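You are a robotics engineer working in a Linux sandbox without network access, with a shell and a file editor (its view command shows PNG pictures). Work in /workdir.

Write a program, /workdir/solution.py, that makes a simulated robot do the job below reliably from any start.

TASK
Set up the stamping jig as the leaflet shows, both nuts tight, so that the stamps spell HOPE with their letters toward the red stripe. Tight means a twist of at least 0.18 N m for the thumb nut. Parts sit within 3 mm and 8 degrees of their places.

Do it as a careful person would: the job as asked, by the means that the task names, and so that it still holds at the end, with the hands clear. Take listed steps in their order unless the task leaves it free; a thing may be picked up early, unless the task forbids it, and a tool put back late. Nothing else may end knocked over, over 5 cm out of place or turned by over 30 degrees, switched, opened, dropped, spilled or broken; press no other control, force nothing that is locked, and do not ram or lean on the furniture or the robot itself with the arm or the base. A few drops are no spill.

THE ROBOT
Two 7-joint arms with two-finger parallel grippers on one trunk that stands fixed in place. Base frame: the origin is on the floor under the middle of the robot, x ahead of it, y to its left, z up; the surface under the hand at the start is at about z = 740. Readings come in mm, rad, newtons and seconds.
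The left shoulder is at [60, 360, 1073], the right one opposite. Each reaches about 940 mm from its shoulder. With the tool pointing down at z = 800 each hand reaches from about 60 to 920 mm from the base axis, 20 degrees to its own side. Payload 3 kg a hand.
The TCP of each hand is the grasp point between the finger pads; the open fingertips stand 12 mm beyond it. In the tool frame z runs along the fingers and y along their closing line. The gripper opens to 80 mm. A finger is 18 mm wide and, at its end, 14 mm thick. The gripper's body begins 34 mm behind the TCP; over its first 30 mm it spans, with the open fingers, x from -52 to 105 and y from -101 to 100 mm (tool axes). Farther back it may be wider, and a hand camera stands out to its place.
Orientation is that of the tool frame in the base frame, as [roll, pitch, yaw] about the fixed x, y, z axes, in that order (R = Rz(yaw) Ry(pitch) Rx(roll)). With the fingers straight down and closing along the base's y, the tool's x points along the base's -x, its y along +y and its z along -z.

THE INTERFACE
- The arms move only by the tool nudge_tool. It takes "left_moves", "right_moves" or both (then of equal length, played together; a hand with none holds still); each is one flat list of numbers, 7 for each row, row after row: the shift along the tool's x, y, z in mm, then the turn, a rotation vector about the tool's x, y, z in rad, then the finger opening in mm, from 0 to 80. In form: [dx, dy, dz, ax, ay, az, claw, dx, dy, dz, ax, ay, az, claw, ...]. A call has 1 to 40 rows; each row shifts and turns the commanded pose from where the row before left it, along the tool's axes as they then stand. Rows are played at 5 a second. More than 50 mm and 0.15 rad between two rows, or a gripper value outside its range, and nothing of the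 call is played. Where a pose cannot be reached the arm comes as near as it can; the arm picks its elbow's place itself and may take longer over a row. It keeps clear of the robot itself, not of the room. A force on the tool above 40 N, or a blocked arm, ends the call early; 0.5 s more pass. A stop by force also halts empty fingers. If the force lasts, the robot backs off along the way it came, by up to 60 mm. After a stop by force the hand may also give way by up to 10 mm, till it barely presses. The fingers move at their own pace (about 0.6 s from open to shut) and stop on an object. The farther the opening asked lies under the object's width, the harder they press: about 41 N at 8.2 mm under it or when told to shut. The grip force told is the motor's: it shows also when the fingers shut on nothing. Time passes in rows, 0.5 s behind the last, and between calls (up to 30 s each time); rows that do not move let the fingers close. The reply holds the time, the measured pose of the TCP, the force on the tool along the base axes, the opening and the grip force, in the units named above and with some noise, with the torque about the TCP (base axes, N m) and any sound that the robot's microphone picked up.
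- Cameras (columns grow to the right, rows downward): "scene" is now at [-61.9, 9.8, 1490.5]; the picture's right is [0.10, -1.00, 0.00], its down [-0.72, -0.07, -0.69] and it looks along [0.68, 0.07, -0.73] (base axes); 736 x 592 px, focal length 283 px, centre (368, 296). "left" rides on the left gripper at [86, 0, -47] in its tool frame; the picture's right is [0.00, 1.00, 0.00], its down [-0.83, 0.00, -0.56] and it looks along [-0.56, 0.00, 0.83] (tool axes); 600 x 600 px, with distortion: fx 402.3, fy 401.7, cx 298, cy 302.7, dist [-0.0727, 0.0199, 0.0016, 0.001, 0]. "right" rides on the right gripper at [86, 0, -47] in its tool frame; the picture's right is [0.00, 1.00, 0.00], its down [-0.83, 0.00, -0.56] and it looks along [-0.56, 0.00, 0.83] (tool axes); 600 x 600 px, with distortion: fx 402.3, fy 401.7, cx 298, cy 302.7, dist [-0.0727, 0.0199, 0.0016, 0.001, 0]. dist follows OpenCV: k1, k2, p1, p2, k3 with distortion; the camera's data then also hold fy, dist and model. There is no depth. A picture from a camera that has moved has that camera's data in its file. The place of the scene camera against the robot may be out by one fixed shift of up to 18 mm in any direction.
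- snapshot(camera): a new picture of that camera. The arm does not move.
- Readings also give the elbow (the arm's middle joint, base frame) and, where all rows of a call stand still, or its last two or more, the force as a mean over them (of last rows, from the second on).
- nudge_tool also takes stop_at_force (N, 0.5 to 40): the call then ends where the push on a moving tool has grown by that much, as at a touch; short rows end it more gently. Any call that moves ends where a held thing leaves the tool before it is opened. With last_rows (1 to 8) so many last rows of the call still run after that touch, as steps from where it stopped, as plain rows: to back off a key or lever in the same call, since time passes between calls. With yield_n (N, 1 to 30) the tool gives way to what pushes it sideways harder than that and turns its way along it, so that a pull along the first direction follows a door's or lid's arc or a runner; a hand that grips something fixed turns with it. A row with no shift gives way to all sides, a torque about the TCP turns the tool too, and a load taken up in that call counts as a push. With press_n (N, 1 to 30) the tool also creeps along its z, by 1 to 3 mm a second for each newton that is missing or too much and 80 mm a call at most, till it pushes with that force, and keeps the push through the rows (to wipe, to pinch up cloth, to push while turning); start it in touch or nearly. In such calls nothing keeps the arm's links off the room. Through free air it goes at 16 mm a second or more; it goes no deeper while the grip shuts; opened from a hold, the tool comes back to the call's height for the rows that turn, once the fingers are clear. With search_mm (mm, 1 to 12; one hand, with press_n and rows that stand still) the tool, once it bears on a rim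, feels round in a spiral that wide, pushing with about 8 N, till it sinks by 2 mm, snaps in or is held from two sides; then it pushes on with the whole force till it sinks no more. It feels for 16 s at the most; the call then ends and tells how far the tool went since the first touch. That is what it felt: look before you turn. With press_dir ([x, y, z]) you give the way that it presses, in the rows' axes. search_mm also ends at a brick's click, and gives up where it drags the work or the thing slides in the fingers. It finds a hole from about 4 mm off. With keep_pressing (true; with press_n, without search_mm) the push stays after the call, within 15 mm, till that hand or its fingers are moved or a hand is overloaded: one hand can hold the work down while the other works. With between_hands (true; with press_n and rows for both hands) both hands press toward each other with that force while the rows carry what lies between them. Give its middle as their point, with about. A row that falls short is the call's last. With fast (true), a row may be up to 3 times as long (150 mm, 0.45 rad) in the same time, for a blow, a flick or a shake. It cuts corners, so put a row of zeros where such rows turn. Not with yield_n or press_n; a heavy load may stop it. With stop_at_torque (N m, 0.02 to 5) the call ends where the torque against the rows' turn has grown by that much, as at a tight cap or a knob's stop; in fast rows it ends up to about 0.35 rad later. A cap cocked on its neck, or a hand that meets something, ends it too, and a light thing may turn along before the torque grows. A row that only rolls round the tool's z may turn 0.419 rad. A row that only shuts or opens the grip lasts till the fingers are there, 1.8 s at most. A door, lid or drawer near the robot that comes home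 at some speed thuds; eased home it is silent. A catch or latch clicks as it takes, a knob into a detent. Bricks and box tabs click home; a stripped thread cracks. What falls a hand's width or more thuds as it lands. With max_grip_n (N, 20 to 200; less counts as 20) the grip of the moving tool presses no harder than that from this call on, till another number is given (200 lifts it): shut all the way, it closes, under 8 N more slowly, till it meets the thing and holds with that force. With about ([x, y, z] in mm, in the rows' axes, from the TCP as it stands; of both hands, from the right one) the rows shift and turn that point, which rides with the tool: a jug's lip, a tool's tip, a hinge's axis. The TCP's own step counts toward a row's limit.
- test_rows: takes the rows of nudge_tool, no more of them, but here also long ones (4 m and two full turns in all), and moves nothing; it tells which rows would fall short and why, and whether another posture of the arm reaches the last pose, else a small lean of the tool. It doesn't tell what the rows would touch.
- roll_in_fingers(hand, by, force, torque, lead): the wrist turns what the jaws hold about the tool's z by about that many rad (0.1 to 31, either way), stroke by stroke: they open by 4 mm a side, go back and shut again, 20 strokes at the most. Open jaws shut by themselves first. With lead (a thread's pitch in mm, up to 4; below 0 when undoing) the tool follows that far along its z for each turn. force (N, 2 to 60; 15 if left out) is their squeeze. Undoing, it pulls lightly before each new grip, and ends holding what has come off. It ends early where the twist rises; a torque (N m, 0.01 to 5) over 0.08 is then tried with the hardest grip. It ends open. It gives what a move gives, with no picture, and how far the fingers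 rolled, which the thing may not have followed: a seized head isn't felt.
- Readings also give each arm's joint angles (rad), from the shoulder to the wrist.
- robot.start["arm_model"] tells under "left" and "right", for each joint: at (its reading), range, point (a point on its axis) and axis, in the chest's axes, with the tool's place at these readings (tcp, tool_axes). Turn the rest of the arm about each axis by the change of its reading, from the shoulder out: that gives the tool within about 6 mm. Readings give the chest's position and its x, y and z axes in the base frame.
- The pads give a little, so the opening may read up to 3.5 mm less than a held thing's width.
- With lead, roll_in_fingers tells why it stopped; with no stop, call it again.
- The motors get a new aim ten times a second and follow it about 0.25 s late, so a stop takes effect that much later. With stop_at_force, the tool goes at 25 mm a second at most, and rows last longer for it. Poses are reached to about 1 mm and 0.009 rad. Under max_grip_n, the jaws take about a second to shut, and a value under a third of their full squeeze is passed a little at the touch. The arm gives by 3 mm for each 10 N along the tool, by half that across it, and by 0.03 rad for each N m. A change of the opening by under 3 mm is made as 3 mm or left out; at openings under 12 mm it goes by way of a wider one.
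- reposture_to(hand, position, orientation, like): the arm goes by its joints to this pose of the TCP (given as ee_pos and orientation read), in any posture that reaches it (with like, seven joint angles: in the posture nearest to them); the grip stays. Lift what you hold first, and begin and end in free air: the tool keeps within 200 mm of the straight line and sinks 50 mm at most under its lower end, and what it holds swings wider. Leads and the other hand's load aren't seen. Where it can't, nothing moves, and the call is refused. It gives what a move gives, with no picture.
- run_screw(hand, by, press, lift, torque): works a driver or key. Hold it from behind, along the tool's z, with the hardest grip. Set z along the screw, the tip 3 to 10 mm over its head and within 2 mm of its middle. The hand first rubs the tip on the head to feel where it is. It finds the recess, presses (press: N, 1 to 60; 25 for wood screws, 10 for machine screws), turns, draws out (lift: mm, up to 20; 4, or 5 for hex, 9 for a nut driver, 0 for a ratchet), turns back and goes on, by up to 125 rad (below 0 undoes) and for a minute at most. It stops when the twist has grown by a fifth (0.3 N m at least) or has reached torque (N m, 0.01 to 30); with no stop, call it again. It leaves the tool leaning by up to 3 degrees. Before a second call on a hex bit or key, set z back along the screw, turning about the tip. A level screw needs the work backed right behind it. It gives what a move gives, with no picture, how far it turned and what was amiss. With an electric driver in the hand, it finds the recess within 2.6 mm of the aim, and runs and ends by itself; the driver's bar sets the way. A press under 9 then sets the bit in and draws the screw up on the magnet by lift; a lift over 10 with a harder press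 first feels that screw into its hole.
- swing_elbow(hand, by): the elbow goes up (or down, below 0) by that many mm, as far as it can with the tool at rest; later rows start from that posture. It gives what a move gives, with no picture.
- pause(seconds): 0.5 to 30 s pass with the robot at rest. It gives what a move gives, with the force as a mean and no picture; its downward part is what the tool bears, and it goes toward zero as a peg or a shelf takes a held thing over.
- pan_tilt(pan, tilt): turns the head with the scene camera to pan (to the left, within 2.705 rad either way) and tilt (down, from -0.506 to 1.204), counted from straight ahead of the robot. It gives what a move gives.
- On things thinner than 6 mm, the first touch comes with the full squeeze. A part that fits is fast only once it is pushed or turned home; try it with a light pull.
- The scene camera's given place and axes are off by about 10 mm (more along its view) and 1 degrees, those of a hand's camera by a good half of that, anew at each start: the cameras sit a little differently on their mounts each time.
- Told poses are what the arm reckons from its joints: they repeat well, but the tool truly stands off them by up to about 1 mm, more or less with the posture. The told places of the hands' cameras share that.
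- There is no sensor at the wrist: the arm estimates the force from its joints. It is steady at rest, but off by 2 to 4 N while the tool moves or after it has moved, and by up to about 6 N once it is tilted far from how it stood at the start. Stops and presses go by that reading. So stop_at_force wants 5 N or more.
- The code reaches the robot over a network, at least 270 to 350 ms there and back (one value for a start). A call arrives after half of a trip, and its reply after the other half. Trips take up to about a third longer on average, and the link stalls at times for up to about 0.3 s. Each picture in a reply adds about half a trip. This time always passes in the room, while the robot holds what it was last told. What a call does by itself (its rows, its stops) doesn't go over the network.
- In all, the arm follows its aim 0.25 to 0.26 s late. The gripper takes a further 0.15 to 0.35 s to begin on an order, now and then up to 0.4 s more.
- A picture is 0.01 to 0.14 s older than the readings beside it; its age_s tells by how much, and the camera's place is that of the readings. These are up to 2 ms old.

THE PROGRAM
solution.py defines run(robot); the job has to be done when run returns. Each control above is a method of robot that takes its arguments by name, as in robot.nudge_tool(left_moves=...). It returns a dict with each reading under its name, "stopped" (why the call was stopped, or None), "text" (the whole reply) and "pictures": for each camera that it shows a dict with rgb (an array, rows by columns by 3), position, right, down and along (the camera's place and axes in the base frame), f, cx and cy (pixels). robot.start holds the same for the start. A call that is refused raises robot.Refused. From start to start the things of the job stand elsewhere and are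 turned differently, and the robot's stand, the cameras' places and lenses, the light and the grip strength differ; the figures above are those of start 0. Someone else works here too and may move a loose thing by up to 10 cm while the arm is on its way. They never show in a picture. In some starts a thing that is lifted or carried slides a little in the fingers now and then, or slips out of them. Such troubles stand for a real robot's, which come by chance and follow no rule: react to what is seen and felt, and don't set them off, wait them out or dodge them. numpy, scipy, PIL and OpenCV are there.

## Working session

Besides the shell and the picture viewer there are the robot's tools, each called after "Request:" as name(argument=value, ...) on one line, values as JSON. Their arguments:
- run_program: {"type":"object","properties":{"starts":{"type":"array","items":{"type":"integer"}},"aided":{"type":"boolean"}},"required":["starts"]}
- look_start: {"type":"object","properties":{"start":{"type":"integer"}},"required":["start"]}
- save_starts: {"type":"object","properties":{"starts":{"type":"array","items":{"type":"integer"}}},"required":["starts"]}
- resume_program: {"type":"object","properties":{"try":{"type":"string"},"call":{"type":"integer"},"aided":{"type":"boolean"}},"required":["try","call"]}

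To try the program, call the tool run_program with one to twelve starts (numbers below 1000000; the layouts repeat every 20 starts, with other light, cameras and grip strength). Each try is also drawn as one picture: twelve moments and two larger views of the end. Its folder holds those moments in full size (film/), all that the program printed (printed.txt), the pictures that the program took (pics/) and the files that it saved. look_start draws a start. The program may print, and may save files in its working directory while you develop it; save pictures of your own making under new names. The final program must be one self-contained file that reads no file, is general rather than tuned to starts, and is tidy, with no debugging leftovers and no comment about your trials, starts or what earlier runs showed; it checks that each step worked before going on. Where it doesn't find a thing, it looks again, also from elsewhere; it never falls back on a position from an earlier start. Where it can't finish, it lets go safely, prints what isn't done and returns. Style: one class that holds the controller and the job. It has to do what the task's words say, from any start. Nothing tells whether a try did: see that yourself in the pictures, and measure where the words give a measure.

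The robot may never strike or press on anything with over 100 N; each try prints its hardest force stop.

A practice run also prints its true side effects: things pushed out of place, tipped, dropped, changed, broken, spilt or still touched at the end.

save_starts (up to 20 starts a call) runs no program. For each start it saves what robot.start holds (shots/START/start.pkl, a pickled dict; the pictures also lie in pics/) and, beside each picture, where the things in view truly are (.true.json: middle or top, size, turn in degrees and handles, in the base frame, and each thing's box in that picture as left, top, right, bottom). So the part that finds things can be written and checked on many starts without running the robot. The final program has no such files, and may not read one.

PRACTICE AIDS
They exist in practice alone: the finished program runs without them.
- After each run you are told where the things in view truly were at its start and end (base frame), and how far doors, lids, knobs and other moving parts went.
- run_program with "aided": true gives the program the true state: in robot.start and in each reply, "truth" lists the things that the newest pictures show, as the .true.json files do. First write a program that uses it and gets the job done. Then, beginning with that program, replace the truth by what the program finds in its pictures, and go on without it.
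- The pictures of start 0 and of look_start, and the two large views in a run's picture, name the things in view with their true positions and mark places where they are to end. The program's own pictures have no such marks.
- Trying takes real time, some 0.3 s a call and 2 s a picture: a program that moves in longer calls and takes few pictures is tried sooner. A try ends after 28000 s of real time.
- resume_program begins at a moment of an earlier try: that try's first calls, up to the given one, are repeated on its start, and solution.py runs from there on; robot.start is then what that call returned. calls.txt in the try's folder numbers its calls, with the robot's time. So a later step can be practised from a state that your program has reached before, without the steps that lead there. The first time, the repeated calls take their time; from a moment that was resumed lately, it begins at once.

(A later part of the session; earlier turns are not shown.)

```bash
cd /workdir && cat runs/050_start149/pics/204_right.json | head -40; cat exp.py; cat e12.txt | head -30; sed -n 420,900p solution.py
```

```text
{"position": [727.2, -187.6, 854.0], "right": [0.0211, 0.9992, -0.0341], "down": [0.7807, 0.0048, 0.6249], "along": [0.6246, -0.0399, -0.7799], "f": 402.3, "cx": 298.0, "cy": 302.7, "fy": 401.7, "dist": [-0.0727, 0.0199, 0.0016, 0.001, 0], "model": "radial", "age_s": 0.023}import sys,re,glob,pickle
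code=open(sys.argv[1]).read(); fs=[]
for a in sys.argv[2:]:
    d,n=a.split(':'); f=sorted((int(re.search(r'state(\d+)',f)[1]),f) for f in glob.glob(f'/workdir/runs/{d}/state*_attempt.pkl'))
    k,f=[x for x in f if x[0]>=int(n)][0]; fs.append(f); print(d,k,pickle.load(open(f,'rb'))['reading']['time_s'])
s=''.join(open(f'src/{n}.py').read() for n in ('p1_geom','p2_models','p3_job','dev'))
open('solution.py','w').write(s.replace('RESUME = None',f'RESUME = ({fs!r}, {code!r})'))
def main(job):
    for _ in range(8):
        if len(job.seated("nut")) == 2: break
        job.attempt(job.mount_nut)
        if job.held: job.attempt(job.put_back)
    print("nuts seated:", len(job.seated("nut")))
main(job)
SEATS = {"plate": shift(z=ANVIL_Z + 1.5), "guide": shift(z=ANVIL_Z + 21.5)}
SOCKET_SEATS = [shift(0, y, ANVIL_Z + 73.5) for y in SOCKETS]
RACK_SEATS = [shift(65, y, 72) for y in RACK_SLOTS]
NUT_SEATS = [shift(0, y, STUD_Z + 12) for y in STUDS]
NUT_HOME_Z, PITCH = ANVIL_Z + 35.5, 1.0

# A way to grasp gives, in the part's frame, the least, the best and the greatest value of what may be chosen:
# the hand's yaw, tilt, roll and spin, the place of the pads' middle (along, height, aside) and the fingers' play.
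ANY_ANGLE, SLIGHT_TILT = (-np.pi, 0, np.pi), (-0.5, 0, 0.5)
FROM_ABOVE = {"plate": dict(tilt=SLIGHT_TILT, along=(-30, 0, 30), height=(-1, -1, 5.5)),
              "guide": dict(tilt=SLIGHT_TILT, along=(-30, 0, 30), height=(-9, -9, -1)),
              "stamp": dict(tilt=SLIGHT_TILT, height=(-13, -13, -8))}
NUT_UPRIGHT = dict(yaw=ANY_ANGLE, height=(-5.5, -5.5, -2))
NUT_ANYHOW = dict(yaw=ANY_ANGLE, tilt=(-1.1, 0, 1.1), roll=(-0.5, 0, 0.5), height=(-5.5, -5.5, 0), aside=(-6, 0, 6))
NUT_TOPPLED = dict(NUT_ANYHOW, tilt=ANY_ANGLE, height=(-12, -5, -2))
# A lying stamp has its y axis up. Taken aslant by its head it can be stood up;
# else it is taken from above, by its sides or by its ends, and moved.
STAMP_ASLANT = dict(facing=-1, tilt=(-0.98, -0.87, -0.8), along=(4, 4.5, 6), height=(-18, -12, -10))
STAMP_LYING = [dict(facing=side, tilt=side * QUARTER + np.array((-0.7, 0, 0.7)), roll=(-0.2, 0, 0.2),
                    spin=(-0.45, 0, 0.45), along=(0, 1, 5), height=(-58, -36, -12)) for side in (1, -1)]
STAMP_LYING += [dict(facing=1, tilt=[QUARTER] * 3, roll=(-0.8, 0, 0.8), spin=[side * QUARTER] * 3, aside=(-6, 0, 6),
                     along=(0, 1, 5.5), height=[-36] * 3) for side in (1, -1)]
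GRASP_COSTS = dict(yaw=0.05, tilt=2, roll=6, spin=5, along=0.05, height=0.06, aside=0.2, play=0.06)


def new_part(kind, pose, found=0.0, letter=None):
    return SimpleNamespace(kind=kind, pose=pose, found=found, letter=letter,
                           seated=False, tight=False, hand=None, grip=None)


def from_above(kind, facings=(1, -1)):
    return [dict(FROM_ABOVE[kind], facing=facing) for facing in facings]


def edges_of(part):
    return STAMP if part.kind == "stamp" and lean(part.pose) > 0.5 else KINDS[part.kind].edges


def levelled(kind, pose):
    """A pose without the slight lean that is only an error of measuring."""
    if lean(pose) > (0.15 if kind == "nut" else 0.06) or kind == "nut" and pose[2, 2] < 0:
        return pose
    return shift(*place(pose)) @ turn(z=0 if kind == "nut" else heading(pose))


def squared(kind, grip):
    """A part's pose in the tool's frame after the closing fingers have centred and squared it."""
    across = grip[1, :3] * ((1, 1, 0) if kind == "nut" else abs(grip[1, :3]) == abs(grip[1, :3]).max())
    swing = np.cross(grip[:3, :3] @ across / length(across), (0, 1, 0))
    grip = shift(z=PAD) @ turn(*swing) @ shift(z=-PAD) @ grip
    return shift(y=-apply(grip, np.mean(KINDS[kind].box, 1))[1]) @ grip


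def nut_bite(grasp):
    """How far inside the pads' outline they would meet a nut's rim, on the worse side."""
    radius = 13 * grasp[:2, 1] / length(grasp[:2, 1])
    rim = apply(inverse(grasp), [[(*side * radius, z) for z in np.linspace(-9.6, 0, 5)] for side in (1, -1)])
    return -depth_outside([(-9, 9), (-20, 12)], rim[..., ::2]).min(1).max()


def on_jig(seat):
    """Seats on the jig are given in its frame, those in the rack in the board's."""
    return abs(seat[1, 3]) < 100


# ---------------------------------------------------------------- finding them

def showing(views, point):
    """The nearest few of the views that show a point."""
    views = [view for view in views if in_view(view, point[None])[0]] or views
    return sorted(views, key=lambda view: length(place(view.eye) - point))[:6]


def looked_at(view, plane):
    """The point of a level plane, in its own frame, that lies in the middle of a picture."""
    return apply(inverse(plane), at_height(view, apply(view.eye, (0, 0, 1)), plane[2, 3]))


def dark_holes(view, plane):
    """Small dark spots in a bright face near a plane: their points on it, and the colour round each."""
    points, colours, seen = plan_view(view, plane @ shift(*looked_at(view, plane)), (-300, 300), (-300, 300), 0.8)
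    bright = np.log(cv2.GaussianBlur(colours[..., :2].mean(-1), (0, 0), 1.0) + 10)
    ring = np.round(circle(0, 0, 8, 12)[:, 0, :2]).astype(int)
    depth = np.min([np.roll(bright * seen, step, (0, 1)) for step in ring], axis=0) - bright
    depth = cv2.GaussianBlur(np.maximum(depth, 0) * seen, (0, 0), 1.5)
    spots = np.argwhere((depth > 0.12) & (depth == maximum_filter(depth, 11)))
    return [(points[i, j].copy(), np.median(colours[tuple(((ring + (i, j)) % bright.shape).T)], axis=0))
            for i, j in spots]


def bar_pose(one, other, roll=0.0):
    along = (one - other) / length(one - other)
    return (shift(*(one + other) / 2) @ turn(z=np.arctan2(-along[0], along[1]))
            @ turn(x=np.arcsin(along[2])) @ turn(y=roll))


def guess_bar(kind, view, views, one, other):
    """A plate or guide whose round holes lie on two lines of sight, if the edges speak for one."""
    z = view.eye[2, 3] + (one[2] - view.eye[2, 3]) * (STUDS[0] - STUDS[1]) / length(one - other)

    def pose(values):
        return bar_pose(at_height(view, one, z + values[0] + values[1]),
                        at_height(view, other, z + values[0] - values[1]), values[2])

    edges = KINDS[kind].edges
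    if edge_merit(edges, [view], [pose((0, 0, 0))], 2)[0] > 0.45:
        return pose(climb(lambda trials: edge_merit(edges, views, [pose(t) for t in trials], 2),
                          (10, 15, 0.4), 150, 4)[0])


def coloured_spots(views, board, colour):
    """The places on and round the board that show a colour in the most pictures, best first."""
    middles = np.array([looked_at(view, board) for view in views])
    x, y = (np.arange(middles[:, axis].min() - 230, middles[:, axis].max() + 230, 4) for axis in (0, 1))
    layers = np.array([apply(board, corners([x, y, [z]])) for z in range(-3, 95, 6)])
    votes, count = np.zeros(layers.shape[:2]), np.ones(layers.shape[:2])
    for view in views:
        match = cv2.GaussianBlur(colour_match(view, colour), (0, 0), 4)
        for level, points in enumerate(layers):
            pixels = project(view, points)
            votes[level] += sample(match, pixels)
            count[level] += sample(view.open, pixels)
    share = (votes / count).reshape(-1, len(x), len(y))
    peaks = np.flatnonzero((share > 0.12) & (share == maximum_filter(share, (7, 9, 9))))
    return layers.reshape(-1, 3)[peaks[np.argsort(-share.flat[peaks])]]


def guess_nuts(view, views, hole):
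    """The upright and the upturned nut that fit best with their hole on a line of sight."""
    def guess(face):
        def pose(values):
            return shift(*at_height(view, hole, hole[2] + values[0])) @ turn(*values[1:]) @ face

        return pose(climb(lambda trials: edge_merit(KINDS["nut"].edges, views, [pose(t) for t in trials], 1.5),
                          (18, 0.75, 0.75), 300, 5)[0])

    return [guess(np.eye(4)), guess(turn(x=np.pi) @ shift(z=14))]


def guess_toppled_nuts(views, spot):
    """Nuts that stand on their rim near a brassy spot, facing all ways."""
    def brassy(trials):
        rings = np.vstack([circle(0, 0, radius, 12)[:, 0] for radius in (4, 8, 14, 17)])
        return sum(sample(match, project(view, spot + trials[:, None] + rings @ view.eye[:3, :3].T))
                   @ np.repeat((1, -1), 24) for view, match in zip(views, matches))

    def guess(yaw):
        def pose(values):
            return shift(*middle + values[:3]) @ turn(z=yaw + values[3]) @ turn(x=QUARTER + values[4]) @ shift(z=5.5)

        return pose(climb(lambda trials: edge_merit(KINDS["nut"].edges, views, [pose(t) for t in trials], 1.5),
                          (3, 3, 4, 0.55, 0.35), 300, 5)[0])

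    matches = [cv2.GaussianBlur(colour_match(view, BRASS), (0, 0), 2) for view in views]
    middle = spot + climb(brassy, (12, 12, 16))[0]
    return [guess(yaw) for yaw in np.arange(6) * np.pi / 3]


def guess_stamps(views, head, colour):
    """Lying stamps, y axis up and pointing all ways, whose coloured head is near a point; the three best."""
    def pose(values, yaw):
        return shift(*head + values[:3]) @ turn(z=yaw + values[3]) @ turn(x=QUARTER + values[4]) @ shift(z=14)

    def merit(trials, yaw):
        poses = [pose(trial, yaw) for trial in trials]
        points = np.array([apply(tried, corners([(-3, 3), [0], (-2, -26, -33, -42)])) for tried in poses])
        match = [sample(image, project(view, points)) @ np.tile((1, 1, -1, -1), 2) / 4
                 for view, image in zip(views, matches)]
        return edge_merit(STAMP[::3], views, poses, 2) + 0.5 * np.mean(match, axis=0)

    matches = [colour_match(view, colour) for view in views]
    found = {yaw: climb(lambda trials: merit(trials, yaw), (7, 7, 9, 0.45, 0.8), 500, 6)
             for yaw in np.arange(8) * np.pi / 4}
    return [pose(found[yaw][0], yaw) for yaw in sorted(found, key=lambda yaw: -found[yaw][1])[:3]]


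def guess_leaflet(views, board):
    """The leaflet's foot: where the table's warm colour gives way to pale card."""
    table, pale = apply(board, BOARD_PAINT[0][BOARD_PAINT[0][:, 2] == TABLE_Z]), []
    for view in views:
        wood = np.median(warmth(sample(view.image, project(view, table[in_view(view, table)]))))
        pale.append(np.clip((wood - warmth(view.image)) / 0.25 - 1.3, -1, 1).astype(np.float32) * view.open)
    points = np.vstack([LEAFLET_FACE, LEAFLET_AROUND])
    signs = np.where(np.arange(len(points)) < len(LEAFLET_FACE), 1, -1) / len(points)

    def merit(poses):
        placed = np.array([apply(pose, points) for pose in poses])
        return np.mean([sample(image, project(view, placed)) @ signs for view, image in zip(views, pale)], axis=0)

    pose, best = slide(merit, board @ shift(200, 0, TABLE_Z), (70, 220, 0.3), 1200, 8)
    return pose if best > 0.15 else None


def guess_painted(view, paint, around, spread, trials, least=0.6):
    """The level pose, within a spread round a given one, at which the picture shows a paint; else None."""
    pose, match = slide(lambda poses: likeness(view, paint, inverse(view.eye) @ poses), around, spread, trials, 8)
    return pose if match > least else None


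def hand_eye(views, board):
    """From pictures of the bare jig: the camera's offset on its mount, the board's pose, the share of edges found."""
    def merit(trials):
        boards = np.array([board @ shift(*trial[:2]) @ turn(z=trial[2]) for trial in trials])
        backs = np.array([shift(*-trial[3:]) for trial in trials])
        return sum(likeness(view, BOARD_PAINT, backs @ inverse(view.eye) @ boards) for view in views)

    def solved(values):
        return (nudged(shift(*rough[3:]), values),
                board @ shift(*values[6:9] + (*rough[:2], 0)) @ turn(z=rough[2] + values[9]))

    def posing(values):
        offset, pose = solved(values)
        return [inverse(view.eye @ offset) @ pose for view in views]

    rough, _ = climb(merit, (15, 15, 0.04, 12, 12, 20), 300)
    values, found = fit(BOARD_MARKS, views, posing,
                        np.array([6, 6, 6, 0.015, 0.015, 0.015, 10, 10, 3, 0.03]), (10, 8, 6, 4, 3, 2, 2))
    return *solved(values), found


def letter_match(view, stamp, letter):
    """How much the label on a stamp's front looks like a letter."""
    _, colours, _ = plan_view(view, stamp @ LETTER_FACE, (-7, 7), (-4.75, 4.75), 0.25)
    glyph = cv2.putText(np.zeros((140, 140), np.uint8), letter, (15, 120), cv2.FONT_HERSHEY_SIMPLEX, 4, 255, 12)
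    left, top, width, height = cv2.boundingRect(glyph)
    glyph = cv2.resize(glyph[top:top + height, left:left + width], (25, 34), interpolation=cv2.INTER_AREA)
    glyph = cv2.GaussianBlur(np.pad(glyph, 3).astype(np.float32), (0, 0), 1.5)
    return cv2.matchTemplate(-colours[::-1, ::-1].mean(-1), glyph, cv2.TM_CCOEFF_NORMED).max()


def read_letter(view, stamp, letters):
    """The one of some letters that a stamp's front shows, or None."""
    match, letter = max((letter_match(view, stamp, letter), letter) for letter in letters)
    return letter if match > LEGIBLE else None


def label_turn(views, stamp, letter):
    """The quarter turn about a stamp's length that brings its label to the front, be it from the face not seen."""
    def match(pose):
        eyes = [apply(inverse(pose @ LETTER_FACE), place(view.eye)) for view in views]
        return max((letter_match(view, pose, letter) for view, eye in zip(views, eyes) if eye[2] > 0.25 * length(eye)),
                   default=LEGIBLE)

    return max((turn(z=k * QUARTER) for k in range(4)), key=lambda spin: match(stamp @ spin))


def head_colour(view, stamp):
    points = apply(stamp, corners([(-3, 0, 3), (-3, 0, 3), [0]]))
    return np.median(sample(view.soft, project(view, points)), axis=0) / brightness(view)


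# ---------------------------------------------------------------- the robot and the job

WORD = "HOPE"
TABLE_HEIGHT = 740.0
SNUG, TIGHT = 0.3, 0.45  # N m; well over the twist that counts as tight, as the wrist's reading is rough
FIRM_GRIP, SLOW_STROKES = 30.0, 3
HOVER, OPEN = 45.0, 80.0
STILL = [0.0] * 6
RIGHT_FIRST, LEFT_FIRST = ("right", "left"), ("left", "right")
PROBES = [(0, 0), (0, 0), (1, 0), (-1, 0), (0, 1), (0, -1), (2, 0), (-2, 0), (0, 2), (0, -2)]
# The left hand's looks at the board, by breadth of search: x, y, yaw, tilt, distance. The right hand's are mirrored.
SURVEY_LOOKS = [[(50, 180, -QUARTER, 0.3, 280), (20, 190, 0, 0.15, 300)],
                [(-90, 100, 0, 0.3, 280), (0, 320, 0, 0.2, 300), (110, 120, -2.2, 0.2, 240), (100, 200, -0.7, 0.1, 220),
                 (70, 0, -QUARTER, 0.3, 240), (20, -120, -0.6, 0.1, 280)],
                [(-30, 560, 0, 0.3, 300), (-220, 400, 0, 0.4, 300), (-220, 130, 0, 0.4, 300)]]
MOST_STEPS, MOST_SETBACKS_IN_A_ROW = 80, 8


class StampingJob:
    """A step that does not work out raises RuntimeError; the job then looks again and takes it up anew."""

    def __init__(self, robot):
        start = robot.start
        self.robot, self.tool = robot, {}
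        self.take(start)
        self.shoulder = {hand: np.add(start["chest position"], start["arm_model"][hand]["point"][0]) for hand in SIDE}
        self.camera = {hand: inverse(self.tool[hand]) @ read_picture(start["pictures"][hand]).eye for hand in SIDE}
        self.posture = {hand: [float(angle) for angle in start[hand + "_joint angles"]] for hand in SIDE}
        self.opening = dict.fromkeys(SIDE, OPEN)
        self.camera_offset, self.colours, self.parts = {}, {}, []
        self.barred, self.dragged_to = [], []
        self.board = self.jig = self.leaflet = self.held = self.taken_at = None
        self.prepared = self.inspected = False

    # ------------------------------------------------------------ what is known

    def base_of(self, part):
        return self.jig if part.seated else self.board

    def pose_of(self, part):
        return self.tool[part.hand] @ part.grip if part is self.held else self.base_of(part) @ part.pose

    def placed(self, seat):
        return (self.jig if on_jig(seat) else self.board) @ seat

    def solid_of(self, part):
        return solid(self.pose_of(part), KINDS[part.kind].box)

    def seated(self, kind):
        return [part for part in self.parts if part.kind == kind and part.seated]

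    def loose(self, kind):
        return sorted((part for part in self.parts if part.kind == kind and not part.seated),
                      key=lambda part: -part.found)

    def forget(self, *parts):
        """What is forgotten will be looked for."""
        self.parts = [other for other in self.parts if all(other is not part for part in parts)]

    def lose(self, part, why):
        self.forget(part)
        if part is self.held:
            self.held = None
        raise RuntimeError(f"the {part.kind} {why}")

    def obstacles(self, without=None):
        if self.board is None:
            return [solid(shift(650, 0, TABLE_HEIGHT - TABLE_Z), FLOORS[0])]
        feet = [self.board @ shift(160, y, TABLE_Z) for y in (-200, 200)] if self.leaflet is None else [self.leaflet]
        return ([solid(self.board, box) for box in FLOORS + BOARD_FITTINGS] + [solid(self.jig, box) for box in JIG_BODY]
                + [solid(foot @ LEAFLET_SLOPE, LEAFLET) for foot in feet]
                + [self.solid_of(part) for part in self.parts if part is not without and part is not self.held])

    # ------------------------------------------------------------ moving

    def take(self, reading):
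        self.reading = reading
        for hand in SIDE:
            axes = Rotation.from_euler("xyz", reading[hand + "_orientation"])
            self.tool[hand] = shift(*reading[hand + "_ee_pos"]) @ turn(*axes.as_rotvec())
        return reading

    def play(self, hand, rows, **options):
        """Plays rows; tells whether they ran to their end."""
        for first in range(0, len(rows), 40):
            moves = [float(value) for row in rows[first:first + 40] for value in (*row, self.opening[hand])]
            reply = self.take(self.robot.nudge_tool(**{hand + "_moves": moves}, **options))
            if self.held and reply[self.held.hand + "_width"] < 5:
                self.lose(self.held, "slipped out of the fingers")
            if reply["stopped"] or "out of reach" in reply["text"]:
                return False
        return True

    def azimuth(self, hand, tool):
        out = apply(tool, (0, 0, -WRIST)) - self.shoulder[hand]
        return np.arctan2(out[1], out[0])

    def drawn_in(self, hand, tool, by):
        """A pose, shifted level toward the shoulder."""
        return shift(*apply(turn(z=self.azimuth(hand, tool)), (-by, 0, 0))) @ tool

    def wrist_angle(self, hand, tool):
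        """About what the last joint reads at a pose, counted from the middle of its range."""
        return wrap(SIDE[hand] * (heading(tool) - self.azimuth(hand, tool)) + WRIST_MIDDLE)

    def spare_reach(self, hand, tool):
        """How far a pose is from the arm's limits, and from where its wrist has just failed to get."""
        wrist = apply(tool, (0, 0, -WRIST))
        out = (wrist - self.shoulder[hand]) @ tool[:3, :3]
        return min(FOREARM_REACH - np.hypot(out[2], np.hypot(out[0], out[1]) - WRIST_OFFSET),
                   60 * (2.7 - abs(self.wrist_angle(hand, tool))),
                   *[length(wrist - point) - 30 for point in self.barred])

    @staticmethod
    def clearance(tool, opening, obstacles, load=()):
        """The least gap round the fingers and a load; a gap round the hand's body counts for less."""
        body = least_gap(tool, HAND, obstacles)
        return min(least_gap(tool, [*fingers(opening), *load], obstacles), max(body - 5, body / 3.5))

    def track(self, hand, goals, step=45.0):
        """Poses a row apart from the tool through goals, turning the way that the wrist allows."""
        poses = [self.tool[hand]]
        yaw = self.azimuth(hand, poses[0]) + SIDE[hand] * self.reading[hand + "_joint angles"][6]
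        yaw += wrap(heading(poses[0]) - yaw)
        for goal in goals:
            start = poses[-1]
            end_yaw = self.azimuth(hand, goal) + SIDE[hand] * (self.wrist_angle(hand, goal) - WRIST_MIDDLE)
            upright = turn(z=-yaw) @ shift(*-place(start)) @ start
            tipping = twist(inverse(upright) @ turn(z=-end_yaw) @ goal)
            way = place(goal) - place(start)
            count = int(1 + max(length(way) / step, (length(tipping) + abs(end_yaw - yaw)) / 0.148))
            poses += [shift(*place(start) + share * way) @ turn(z=yaw + share * (end_yaw - yaw)) @ upright
                      @ turn(*share * tipping) for share in np.linspace(0, 1, count + 1)[1:]] + [goal]
            yaw = end_yaw
        return poses

    def follow(self, hand, poses, **options):
        steps = [inverse(one) @ other for one, other in zip(poses, poses[1:])]
        return self.play(hand, [[*place(step), *twist(step)] for step in steps], **options)

    def rise(self, hand, by, step=20.0, **options):
        """Moves straight up, or down."""
        heights = np.linspace(0, by, int(abs(by) / step) + 2)
        return self.follow(hand, [shift(z=z) @ self.tool[hand] for z in heights], **options)

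    def lower_to(self, hand, z, step=2.0):
        """Feels its way down to a height; tells how far above it the tool was stopped."""
        for _ in range(4):
            before = self.tool[hand][2, 3]
            if self.rise(hand, z - before, step, stop_at_force=6) or before - self.tool[hand][2, 3] < 1.5:
                break
            if self.tool[hand][2, 3] - z < 3.5:
                break
        return self.tool[hand][2, 3] - z

    def settle(self, hand, goal, within, keys=((0, 0, 0),)):
        """Brings key points, given in the tool's frame, sideways to where a goal puts them."""
        self.follow(hand, self.track(hand, [goal], 15.0))
        for _ in range(8):
            miss = apply(goal, keys) - apply(self.tool[hand], keys)
            error = inverse(self.tool[hand]) @ goal
            if length(miss[:, :2], axis=1).max() < within and length(twist(error)) < 0.012:
                break
            self.play(hand, [[*0.7 * np.clip(place(error), -20, 20), *0.7 * np.clip(twist(error), -0.1, 0.1)], STILL])

    def grip(self, hand, opening):
        self.opening[hand] = min(opening, OPEN)
        self.play(hand, [STILL] * 3)
        return self.reading[hand + "_width"]

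    def cross(self, hand, goal, opening=None):
        """Goes to a pose over everything that is in the way."""
        ends, obstacles = (self.tool[hand], goal), self.obstacles()
        load = [solid(self.held.grip, KINDS[self.held.kind].box)] if self.held and self.held.hand == hand else []

        def gap(pose):
            return self.clearance(pose, self.reading[hand + "_width"], obstacles, load)

        def wanted(pose):
            return min(15, *[least + length(place(pose) - place(end)) / 5 for end, least in zip(ends, at_ends)])

        at_ends, routes = [gap(end) - 1 for end in ends], []
        for up, back in sorted(product((0, 20, 40, 70, 100, 140), (0, 40, 90, 180)), key=sum):
            over = [shift(z=max(ends[0][2, 3], goal[2, 3]) + up - end[2, 3]) @ self.drawn_in(hand, end, back)
                    for end in ends]
            stops = [stop for stop, end in zip(over, ends) if length(place(stop) - place(end)) > 3] + [goal]
            poses = self.track(hand, stops, 15.0)
            if min(self.spare_reach(hand, pose) for pose in poses) > min(3, self.spare_reach(hand, ends[0]) - 1):
                gaps = np.array([gap(pose) for pose in poses])
                if gaps.min() > min(0, *at_ends):
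                    routes.append((min(gaps - [wanted(pose) for pose in poses]), stops))
                    if routes[-1][0] >= 0:
                        break
        if not routes:
            raise RuntimeError(f"no free way for the {hand} hand")
        if not self.follow(hand, self.track(hand, max(routes, key=lambda route: route[0])[1])):
            self.barred.append(apply(goal, (0, 0, -WRIST)))
            raise RuntimeError(f"the {hand} hand was stopped on its way")
        if opening is not None and opening != self.opening[hand]:
            self.grip(hand, opening)

    def windup(self, hand):
        """How far an arm has drifted into a twisted posture, from which it reaches less far and less truly."""
        return np.abs(self.reading[hand + "_joint angles"][0:5:2]).max()

    def park(self, hand):
        parked = self.shoulder[hand] + (340, 150 * SIDE[hand], -40)
        if length(place(self.tool[hand]) - parked) > 30:
            self.cross(hand, shift(*parked) @ hand_axes(0), OPEN)
        if self.windup(hand) > 0.8:
            self.attempt(lambda: self.take(self.robot.reposture_to(
                hand=hand, position=parked.tolist(), orientation=[np.pi, 0.0, np.pi], like=self.posture[hand])))

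    def travel(self, hand, goal, opening=None):
        self.park("left" if hand == "right" else "right")
        if self.windup(hand) > 1.6 and not self.held:
            self.park(hand)
        self.cross(hand, goal, opening)

    # ------------------------------------------------------------ looking

    def look(self, hand):
        view = read_picture(self.robot.snapshot(camera=hand)["pictures"][hand])
        view.tool = self.tool[hand] = view.eye @ inverse(self.camera[hand])
        view.eye = view.eye @ self.camera_offset.get(hand, np.eye(4))
        return covered(view, fingers(self.reading[hand + "_width"], view.tool), 6 if hand in self.camera_offset else 25)

    def look_at(self, hand, target, yaw, tilt, distance):
        """Looks at a point of the board's frame, from as near to the pose asked as reach and obstacles allow."""
        axes, obstacles = turn(z=heading(self.board)) @ hand_axes(yaw, tilt), self.obstacles()
```

```bash
cd /workdir && sed -n 900,1270p solution.py
```

```text
        axes, obstacles = turn(z=heading(self.board)) @ hand_axes(yaw, tilt), self.obstacles()
        target = shift(*apply(self.board, target))
        tool = target @ shift(*-apply(axes @ self.camera[hand], (0, 0, distance))) @ axes
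        for _ in range(80):
            wrist = self.wrist_angle(hand, tool)
            if abs(wrist) > 2.4:
                tool = target @ turn(z=-0.1 * SIDE[hand] * np.sign(wrist)) @ inverse(target) @ tool
            elif self.spare_reach(hand, tool) < 15:
                tool = self.drawn_in(hand, tool, 5)
            elif self.clearance(tool, OPEN, obstacles) < 20:
                tool = shift(-2, 0, 5) @ tool
            else:
                self.travel(hand, tool, OPEN)
                return self.look(hand)
        raise RuntimeError(f"no place to look from with the {hand} hand")

    def screened(self, view, subject=None):
        """A copy of a view in which the parts hide what lies behind them: the board, or else a given part."""
        def beyond(points):
            local, outline = apply(inverse(self.pose_of(subject)), points), edges_of(subject)[:, 0]
            return np.hstack([local < outline.min(0) + 1, local > outline.max(0) - 1]).all(0)

        def behind(part):
            return (beyond(apply(self.pose_of(part), corners(KINDS[part.kind].box))) & ~beyond([place(view.eye)])).any()

        return covered(view, [self.solid_of(part) for part in self.parts
                              if subject is None or part is not subject and not behind(part)], 4)

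    def masked(self, views, kinds):
        """Copies of views without the leaflet, which has pictures of all the things, and without some parts."""
        sheet = [] if self.leaflet is None else [solid(self.leaflet @ LEAFLET_SLOPE, [*LEAFLET[:2], (-1, 0)])]
        return [covered(view, sheet + [self.solid_of(part) for part in self.parts if part.kind in kinds], 3)
                for view in views]

    def find_board(self):
        """Finds the board roughly, with the head's camera or else from above with the hands'."""
        def views():
            yield read_picture(self.robot.start["pictures"]["scene"])
            for pan in (0.0, 0.4, -0.4):
                for hand in SIDE:
                    self.park(hand)
                self.take(self.robot.pan_tilt(pan=pan, tilt=0.8))
                yield read_picture(self.robot.snapshot(camera="scene")["pictures"]["scene"])
            for hand in SIDE:
                self.travel(hand, shift(520, 120 * SIDE[hand], TABLE_HEIGHT + 320) @ hand_axes(0, 0.15), OPEN)
                yield self.look(hand)

        for view in views():
            self.board = self.jig = guess_painted(view, BOARD_PAINT, shift(650, 0, TABLE_HEIGHT - TABLE_Z),
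                                                  (280, 380, 0.7), 7000)
            if self.board is not None:
                nearer = self.look_at("right", (-20, 0, 15), 0, 0, 260)
                self.board = self.jig = guess_painted(nearer, BOARD_PAINT, self.board, (120, 120, 0.3), 2000)
            if self.board is not None:
                return
        raise RuntimeError("the jig is not in sight")

    def calibrate(self, hand):
        """Learns how a hand's camera sits on its mount, from several views of the bare jig."""
        views = [self.look_at(hand, (-20, 0, 15), SIDE[hand] * yaw, tilt, distance) for yaw, tilt, distance in [
            (0, 0, 260), (0.8, -0.2, 180), (0, 0.3, 160), (-0.8, -0.35, 190), (-2.2, -0.1, 190), (-1.57, 0.25, 170)]]
        board = guess_painted(views[0], BOARD_PAINT, self.board, (120, 120, 0.3), 2000)
        offset, board, found = hand_eye(views, self.board if board is None else board)
        self.board = self.jig = board if found > 0.3 else None
        if found < 0.6:
            raise RuntimeError(f"the {hand} camera's pictures of the jig do not agree")
        self.camera_offset[hand] = offset

    def follow_jig(self, view):
        """Measures the jig anew, if enough of it is in view, since it stands loose on the board."""
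        def guesses():
            last = shift(z=self.board[2, 3] - self.jig[2, 3]) @ self.jig
            yield last
            yield aligned(marks, view, last, (6, 6, 0.05))
            yield guess_painted(view, JIG_PAINT, last, (110, 110, 0.3), 2000, 0.3)

        top = (self.seated("guide") or self.seated("plate") or [None])[0]
        marks = [STRIPE, ANVIL if top is None else carried(top.pose, edges_of(top))]
        marks = np.vstack(marks if self.seated("guide") else [*marks, LABEL])
        view, best = self.screened(view, top), 0.0
        if in_view(view, apply(self.jig, marks[:, 0])).mean() < 0.15:
            return
        for guess in guesses():
            if guess is not None:
                pose, found = refine(marks, [view], guess, (2, 2, 0.5, 1e-5, 1e-5, 0.02), (10, 6, 4, 3, 2, 2))
                if found > best + 0.15:
                    jig, best = pose, found
            if best > 0.75:
                break
        if best < 0.45:
            raise RuntimeError("the jig is not seen well enough")
        self.jig = jig

    def survey(self, hand, breadth=0):
        """Pictures of a hand's half of the board and, with more breadth, of the table round it."""
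        side, views = SIDE[hand], [self.look_at(hand, (30, 0, 0), 0, 0.15, 300)]
        self.attempt(lambda: self.follow_jig(views[0]))
        return views + [self.look_at(hand, (x, side * y, 0), side * yaw, tilt, distance)
                        for looks in SURVEY_LOOKS[:breadth + 1] for x, y, yaw, tilt, distance in looks]

    def look_round(self, point):
        """Close pictures, from three sides, of a point of the board's frame."""
        hand = "right" if point[1] < 100 else "left"
        return [self.look_at(hand, point, SIDE[hand] * yaw, 0.3, 190) for yaw in (0.7, -0.4, -1.5)]

    def note(self, kind, views, guesses, spread, reaches=(6, 4, 3, 2, 2)):
        """Notes a loose part where the best of some guesses fits, and returns it; else None."""
        fits = [refine(edges_of(new_part(kind, guess)), views, guess, spread, reaches) for guess in guesses]
        pose, found = max(fits, key=lambda fitted: fitted[1])
        pose = inverse(self.board) @ pose
        middle = apply(pose, np.mean(KINDS[kind].box, 1))
        if found > 0.65 and middle[2] < 100 and all(depth_outside(box, middle) > -2 for box in FLOORS + BOARD_FITTINGS):
            self.parts.append(new_part(kind, levelled(kind, pose), found))
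            return self.parts[-1]

    def known(self, view, point, kinds):
        """Whether the line of sight to a point meets the top of a known part of some kinds."""
        return any(depth_outside(KINDS[part.kind].box, apply(inverse(pose), at_height(view, point, pose[2, 3]))) < 3
                   for part in self.parts if part.kind in kinds for pose in [self.pose_of(part)])

    def find_bars(self, views, holes):
        """Finds the plate and the guide by their pairs of round holes."""
        kinds = [kind for kind in ("guide", "plate") if not self.seated(kind)]
        for view, spots in zip(views, holes):
            for (one, _), (other, _) in combinations(spots, 2):
                if (105 < length(one - other) < 170
                        and not self.known(view, one, kinds) and not self.known(view, other, kinds)):
                    near = showing(views, (one + other) / 2)
                    for kind in kinds:
                        pose = guess_bar(kind, view, near, one, other)
                        if pose is not None and self.note(kind, near, [pose], (3, 3, 3, 0.05, 0.1, 0.05)):
                            break
        if kinds and not self.loose(kinds[-1]):
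            self.note(kinds[-1], showing(views, place(self.jig)), [self.jig @ SEATS[kinds[-1]]],
                      (2, 2, 1, 0.01, 0.01, 0.02))
        self.forget(*self.loose("plate")[1:], *self.loose("guide")[1:])

    def find_nuts(self, views, holes):
        """Finds the nuts by their holes, or by their colour if they stand on their rim."""
        kinds = ["nut"] + ["plate", "guide"] * (not self.seated("guide"))
        fitting = (2, 2, 3, 0.2, 0.2, 1e-3), (3, 2, 2)
        for (view, spots), height in product(zip(views, holes), (14, 50)):
            for hole, colour in spots:
                hole = at_height(view, hole, self.board[2, 3] + height)
                if (warmth(colour) > 0.3 and colour[1] > 0.55 * colour[0] and not self.known(view, hole, kinds)
                        and (height < 20 or length(hole - place(self.jig)) < 120)):
                    self.note("nut", showing(views, hole), guess_nuts(view, showing(views, hole), hole), *fitting)
        for _ in range(self.lacking("nut")):
            rest = self.masked(views, kinds)
            any(self.note("nut", showing(rest, spot), guess_toppled_nuts(showing(rest, spot), spot), *fitting)
                for spot in coloured_spots(rest, self.board, BRASS)[:3])
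        self.forget(*self.loose("nut")[len(STUDS) - len(self.seated("nut")):])

    def find_loose(self, views):
        """Finds the plate, the guide and the nuts that are not yet on the jig."""
        self.forget(*self.loose("plate"), *self.loose("guide"), *self.loose("nut"))
        views = [covered(view, [solid(self.board, RACK_HOLES)], 3) for view in self.masked(views, ["stamp"])]
        holes = [dark_holes(view, self.board @ shift(z=14)) for view in views]
        self.find_bars(views, holes)
        self.find_nuts(views, holes)

    def search(self, views):
        """Finds the loose parts; a nut that does not lie flat on the board is looked at from nearer."""
        self.find_loose(views)
        odd = [place(nut.pose) for nut in self.loose("nut") if nut.pose[2, 2] < 0.999 or abs(nut.pose[2, 3] - 14) > 2]
        if odd:
            self.find_loose([view for point in odd for view in self.look_round(point)] + views)

    def lacking(self, kind):
        return (len(STUDS) if kind == "nut" else 1) - len(self.seated(kind) + self.loose(kind))

    def need(self, kind):
        """The loose parts of a kind; looks for those that are not known."""
        for breadth in range(len(SURVEY_LOOKS)):
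            if self.lacking(kind) and (breadth == 0 or not self.loose(kind)):
                self.search([view for hand in SIDE for view in self.survey(hand, breadth)])
        if not self.loose(kind):
            raise RuntimeError(f"no {kind} is in sight")
        return self.loose(kind)

    def read_stamps(self):
        """Finds the stamps in the rack, reads their letters and notes their colours."""
        self.parts = stamps = [new_part("stamp", seat) for seat in RACK_SEATS]
        for yaw, distance in [(0, 170), (0.3, 150), (-0.3, 190)]:
            view = self.look_at("right", (65, np.mean(RACK_SLOTS), 55), yaw, -0.25, distance)
            letters = [self.measure(stamp, view) and read_letter(view, self.pose_of(stamp), WORD) for stamp in stamps]
            if set(letters) == set(WORD):
                for stamp, letter in zip(stamps, letters):
                    stamp.letter, self.colours[letter] = letter, head_colour(view, self.pose_of(stamp))
                return
        raise RuntimeError("the stamps in the rack cannot be read")

    def find_label(self, stamp):
        """Looks round an upright stamp and makes the face with the label its front; forgets it if it is not there."""
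        head = apply(inverse(self.board) @ self.pose_of(stamp), (0, 0, -14))
        views = [self.look_at("right", head, yaw, -0.15, 170) for yaw in (-0.7, 0.7)]
        if not all(self.measure(stamp, view) for view in views):
            self.forget(stamp)
            return False
        stamp.pose = stamp.pose @ label_turn(views, self.pose_of(stamp), stamp.letter)
        return True

    def find_standing_stamp(self, letter, spot):
        """Looks whether a stamp stands in the slot or socket under a spot of its colour."""
        for seat in RACK_SEATS + SOCKET_SEATS:
            if length(apply(self.placed(seat), (0, 0, -14)) - spot) < 13:
                stamp = new_part("stamp", inverse(self.board) @ self.placed(seat), letter=letter)
                self.parts.append(stamp)
                if self.find_label(stamp):
                    if seat is SOCKET_SEATS[WORD.index(letter)] and abs(heading(stamp.pose)) < 0.5:
                        stamp.pose, stamp.seated = seat, True
                    return True

    def find_fallen_stamp(self, letter, spot):
        """Looks whether a stamp lies near a spot of its colour, or has come to stand there on its tip."""
        views = self.masked(self.look_round(apply(inverse(self.board), spot)), ["stamp", "nut"])
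        for head in coloured_spots(views, self.board, self.colours[letter])[:2]:
            stamp = self.note("stamp", views, guess_stamps(views, head, self.colours[letter]),
                              (2, 2, 2, 0.04, 0.04, 0.15))
            if stamp:
                stamp.letter = letter
                return lean(stamp.pose) > 0.5 or self.find_label(stamp)

    def find_stamp(self, letter):
        """Finds a stamp that has left its place, by the colour of its head."""
        for breadth, hands in enumerate([["right"], RIGHT_FIRST]):
            views = self.masked([view for hand in hands for view in self.survey(hand, breadth)], ["stamp", "nut"])
            for spot in coloured_spots(views, self.board, self.colours[letter])[:3]:
                if self.find_standing_stamp(letter, spot) or self.find_fallen_stamp(letter, spot):
                    return
        raise RuntimeError(f"the stamp {letter} is not in sight")

    def measure(self, part, view):
        """Measures a part anew near where it was; tells whether it may be taken to be there."""
        middle, view = shift(*place(self.pose_of(part))), self.screened(view, part)
        edges = carried(inverse(middle) @ self.pose_of(part), edges_of(part))
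        if in_view(view, apply(middle, edges[:, 0])).mean() < 0.3:
            return True
        level = lean(part.pose) < 0.01
        reach, spin = (2, 0.02) if part.kind == "stamp" and level else (6, 1e-3 if part.kind == "nut" else 0.06)
        start, tip = aligned(edges, view, middle, (reach, reach, spin)), 0.01 if level else 0.03
        moved, part.found = refine(edges, [view], start, (2, 2, 0.3, tip, tip, spin), (4, 3, 2, 2))
        if part.found > KINDS[part.kind].sure:
            part.pose = levelled(part.kind, inverse(self.base_of(part)) @ moved @ inverse(middle) @ self.pose_of(part))
        return part.found > KINDS[part.kind].sure

    def confirm(self, part, view):
        """Checks that a part is in the seat that it was given; returns its pose as measured."""
        seat = part.pose
        if not self.measure(part, view) or length(place(part.pose) - place(seat)) > 5:
            self.lose(part, "has not stayed in its seat")
        measured, part.pose = self.pose_of(part), seat
        return measured

    def check_grip(self, view):
        """Measures how the held part sits in the fingers; it may have slid along them or turned between them."""
        part = self.held
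        edges = CLOSE_EDGES.get(part.kind, KINDS[part.kind].edges)
        view = (SimpleNamespace(**{**vars(view), "open": view.frame}) if part.kind == "nut"
                else self.screened(view, part))

        def slid(x, z, pitch, roll):
            return shift(x, 0, z + PAD) @ turn(roll, pitch) @ shift(z=-PAD) @ part.grip

        def fitted(start, spread, reaches, doubt):
            values, found = fit(edges, [view], lambda values: [inverse(view.eye) @ nudged(view.tool, values) @ start],
                                np.array(spread), reaches)
            grip = nudged(np.eye(4), values) @ start
            return found - doubt * (1 + length(place(grip) - place(part.grip)) / 15), found, grip

        choices = [fitted(part.grip, (1.5, 0.4, 0.02, 0.003, 0.001, 0.003), (6, 4, 3, 2), 0)]
        searches = ([(reach, pitch, 0.01) for pitch in (0.001, 0.3) for reach in (5, 15)]
                    + [(4, 0.3, 0.55)] * (part.kind == "nut"))
        for reach, pitch, roll in searches:
            if max(choice[0] for choice in choices) < 0.75:
                moved, _ = climb(
                    lambda trials: edge_merit(edges, [view], [view.tool @ slid(*trial) for trial in trials], 3),
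                    (reach, reach, pitch, roll), 1200)
                choices.append(fitted(slid(*moved), (3, 0.6, 3, roll / 4, pitch / 6, 0.003),
                                      (10, 6, 4, 3, 2), 0.09 + pitch / 4))
        _, part.found, part.grip = max(choices, key=lambda choice: choice[0])
        if part.found < 0.3:
            raise RuntimeError(f"the {part.kind} is not seen well in the fingers")

    # ------------------------------------------------------------ handling

    def plan_grasp(self, part, hand, way, seat):
        """The best grasp of one way, as the tool's pose in the part's frame; its merit is above 0 if it can be done.

        With a seat, the grasp must also serve for setting the part there.
        """
        obstacles, sizes = self.obstacles(part), np.ptp(KINDS[part.kind].box, axis=1)
        ends = [self.pose_of(part)] + ([] if seat is None else [self.placed(seat)])
        ranges = dict({name: way[name] for name in GRASP_COSTS if name in way}, play=(6, 14, 14))

        def plan(trial):
            chosen = {name: np.interp(share, (-1, 0, 1), span) for share, (name, span) in zip(trial, ranges.items())}
            cost = sum(GRASP_COSTS[name] * abs(value - ranges[name][1]) for name, value in chosen.items())
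            yaw, tilt, roll, spin, along, height, aside, play = (chosen.get(name, 0.0) for name in GRASP_COSTS)
            axes = hand_axes(way.get("facing", -SIDE[hand]) * QUARTER + yaw, tilt, roll) @ turn(z=spin)
            grasp, width = shift(0, along, height) @ axes @ shift(aside, 0, -PAD), sizes[abs(axes[:3, 1]).argmax()]
            opening = min(width + play, OPEN)
            spare = min(self.spare_reach(hand, shift(z=z) @ end @ grasp) for end in ends for z in (0, HOVER))
            gap = self.clearance(ends[0] @ grasp, opening, obstacles) if spare > 0 else spare - 20
            if gap > 0:
                gap = min(gap, *[self.clearance(shift(z=z) @ ends[0] @ grasp, opening, obstacles) for z in (20, HOVER)],
                          *[self.clearance(end @ grasp, width + 10, obstacles) for end in ends[1:]])
            margin = min(gap - 0.5, (spare - 5) / 5, 1.5, nut_bite(grasp) - 2.5 if part.kind == "nut" else np.inf)
            return SimpleNamespace(hand=hand, seat=seat, grasp=grasp, width=width, opening=opening,
                                   merit=5 * margin + (4 - min(cost, 8) / 2) * (margin > 0))

        def searched(start, spread, trials, rounds):
            values, merit = climb(lambda tried: np.array([plan(start + trial).merit for trial in tried]),
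                                  np.full(len(ranges), spread), trials, rounds)
            return merit, tuple(np.clip(start + values, -1, 1))

        ideal = np.zeros(len(ranges))
        if plan(ideal).merit >= 11:
            return plan(ideal)
        best = searched(ideal, 1, *((1500, 8) if "yaw" in way else (400, 5) if "spin" in way else (120, 3)))
        # In a tight corner the good grasps are few and need a longer search.
        if "roll" in way and -30 < best[0] < 9:
            best = max(best, searched(ideal, 1, 10000, 20))
            best = max(best, searched(best[1], 0.1, 200, 10))
        return plan(best[1])

    def choose_grasp(self, part, hands, ways, seats=(None,)):
        """The first grasp that can be done with ease, else the best that can be done at all, else None."""
        plans = []
        for hand, way, seat in product(hands, ways, seats):
            plans.append(self.plan_grasp(part, hand, way, seat))
            if plans[-1].merit > 9:
                break
        return max((plan for plan in plans if plan.merit > 0), key=lambda plan: plan.merit, default=None)

    def pick(self, part, plan):
        """Looks at a part from over it, takes it and lifts it."""
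        hand, before = plan.hand, self.pose_of(part)
        self.travel(hand, shift(z=HOVER) @ before @ plan.grasp, plan.opening)
        if not self.measure(part, self.look(hand)):
            self.lose(part, "is not where it was")
        pose, obstacles = self.pose_of(part), self.obstacles(part)
        tool = pose @ plan.grasp
        if length(place(pose) - place(before)) > 3 and self.clearance(tool, plan.opening, obstacles) < 0.3:
            raise RuntimeError(f"the {part.kind} has shifted")
        self.settle(hand, shift(z=20) @ tool, 0.7)
        # A plate that lies flat can only be pinched with the fingertips on its support.
        deeper = 6 * (part.kind == "plate" and least_gap(shift(z=-3) @ tool, fingers(plan.opening), obstacles) < 0)
        if self.lower_to(hand, tool[2, 3] - deeper, 2.0 if deeper else 4.0) > 3 + deeper:
            self.rise(hand, HOVER)
            self.lose(part, "lies otherwise than it seemed")
        if abs(self.grip(hand, 0.0) + 0.5 - plan.width) > 3.5:
            self.grip(hand, plan.opening)
            self.rise(hand, HOVER)
            self.lose(part, "was missed by the fingers")
        self.held, self.taken_at = part, self.tool[hand]
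        part.hand, part.grip = hand, squared(part.kind, inverse(self.taken_at) @ pose)
        if not self.rise(hand, 25, 5.0, stop_at_force=15):
            self.release()
            self.lose(part, "does not come free")
        self.rise(hand, HOVER - 25)
        self.check_grip(self.look(hand))

    def insert(self, seat, proof=lambda: True):
        """Carries the held part over a seat and lowers it home, still holding it."""
        part, hand, kind = self.held, self.held.hand, KINDS[self.held.kind]

        def goal(z, probe=(0, 0)):
            tool = self.placed(seat) @ inverse(part.grip)
            return shift(*apply(turn(z=heading(tool)), (*np.multiply(probe, kind.probe), z))) @ tool
```

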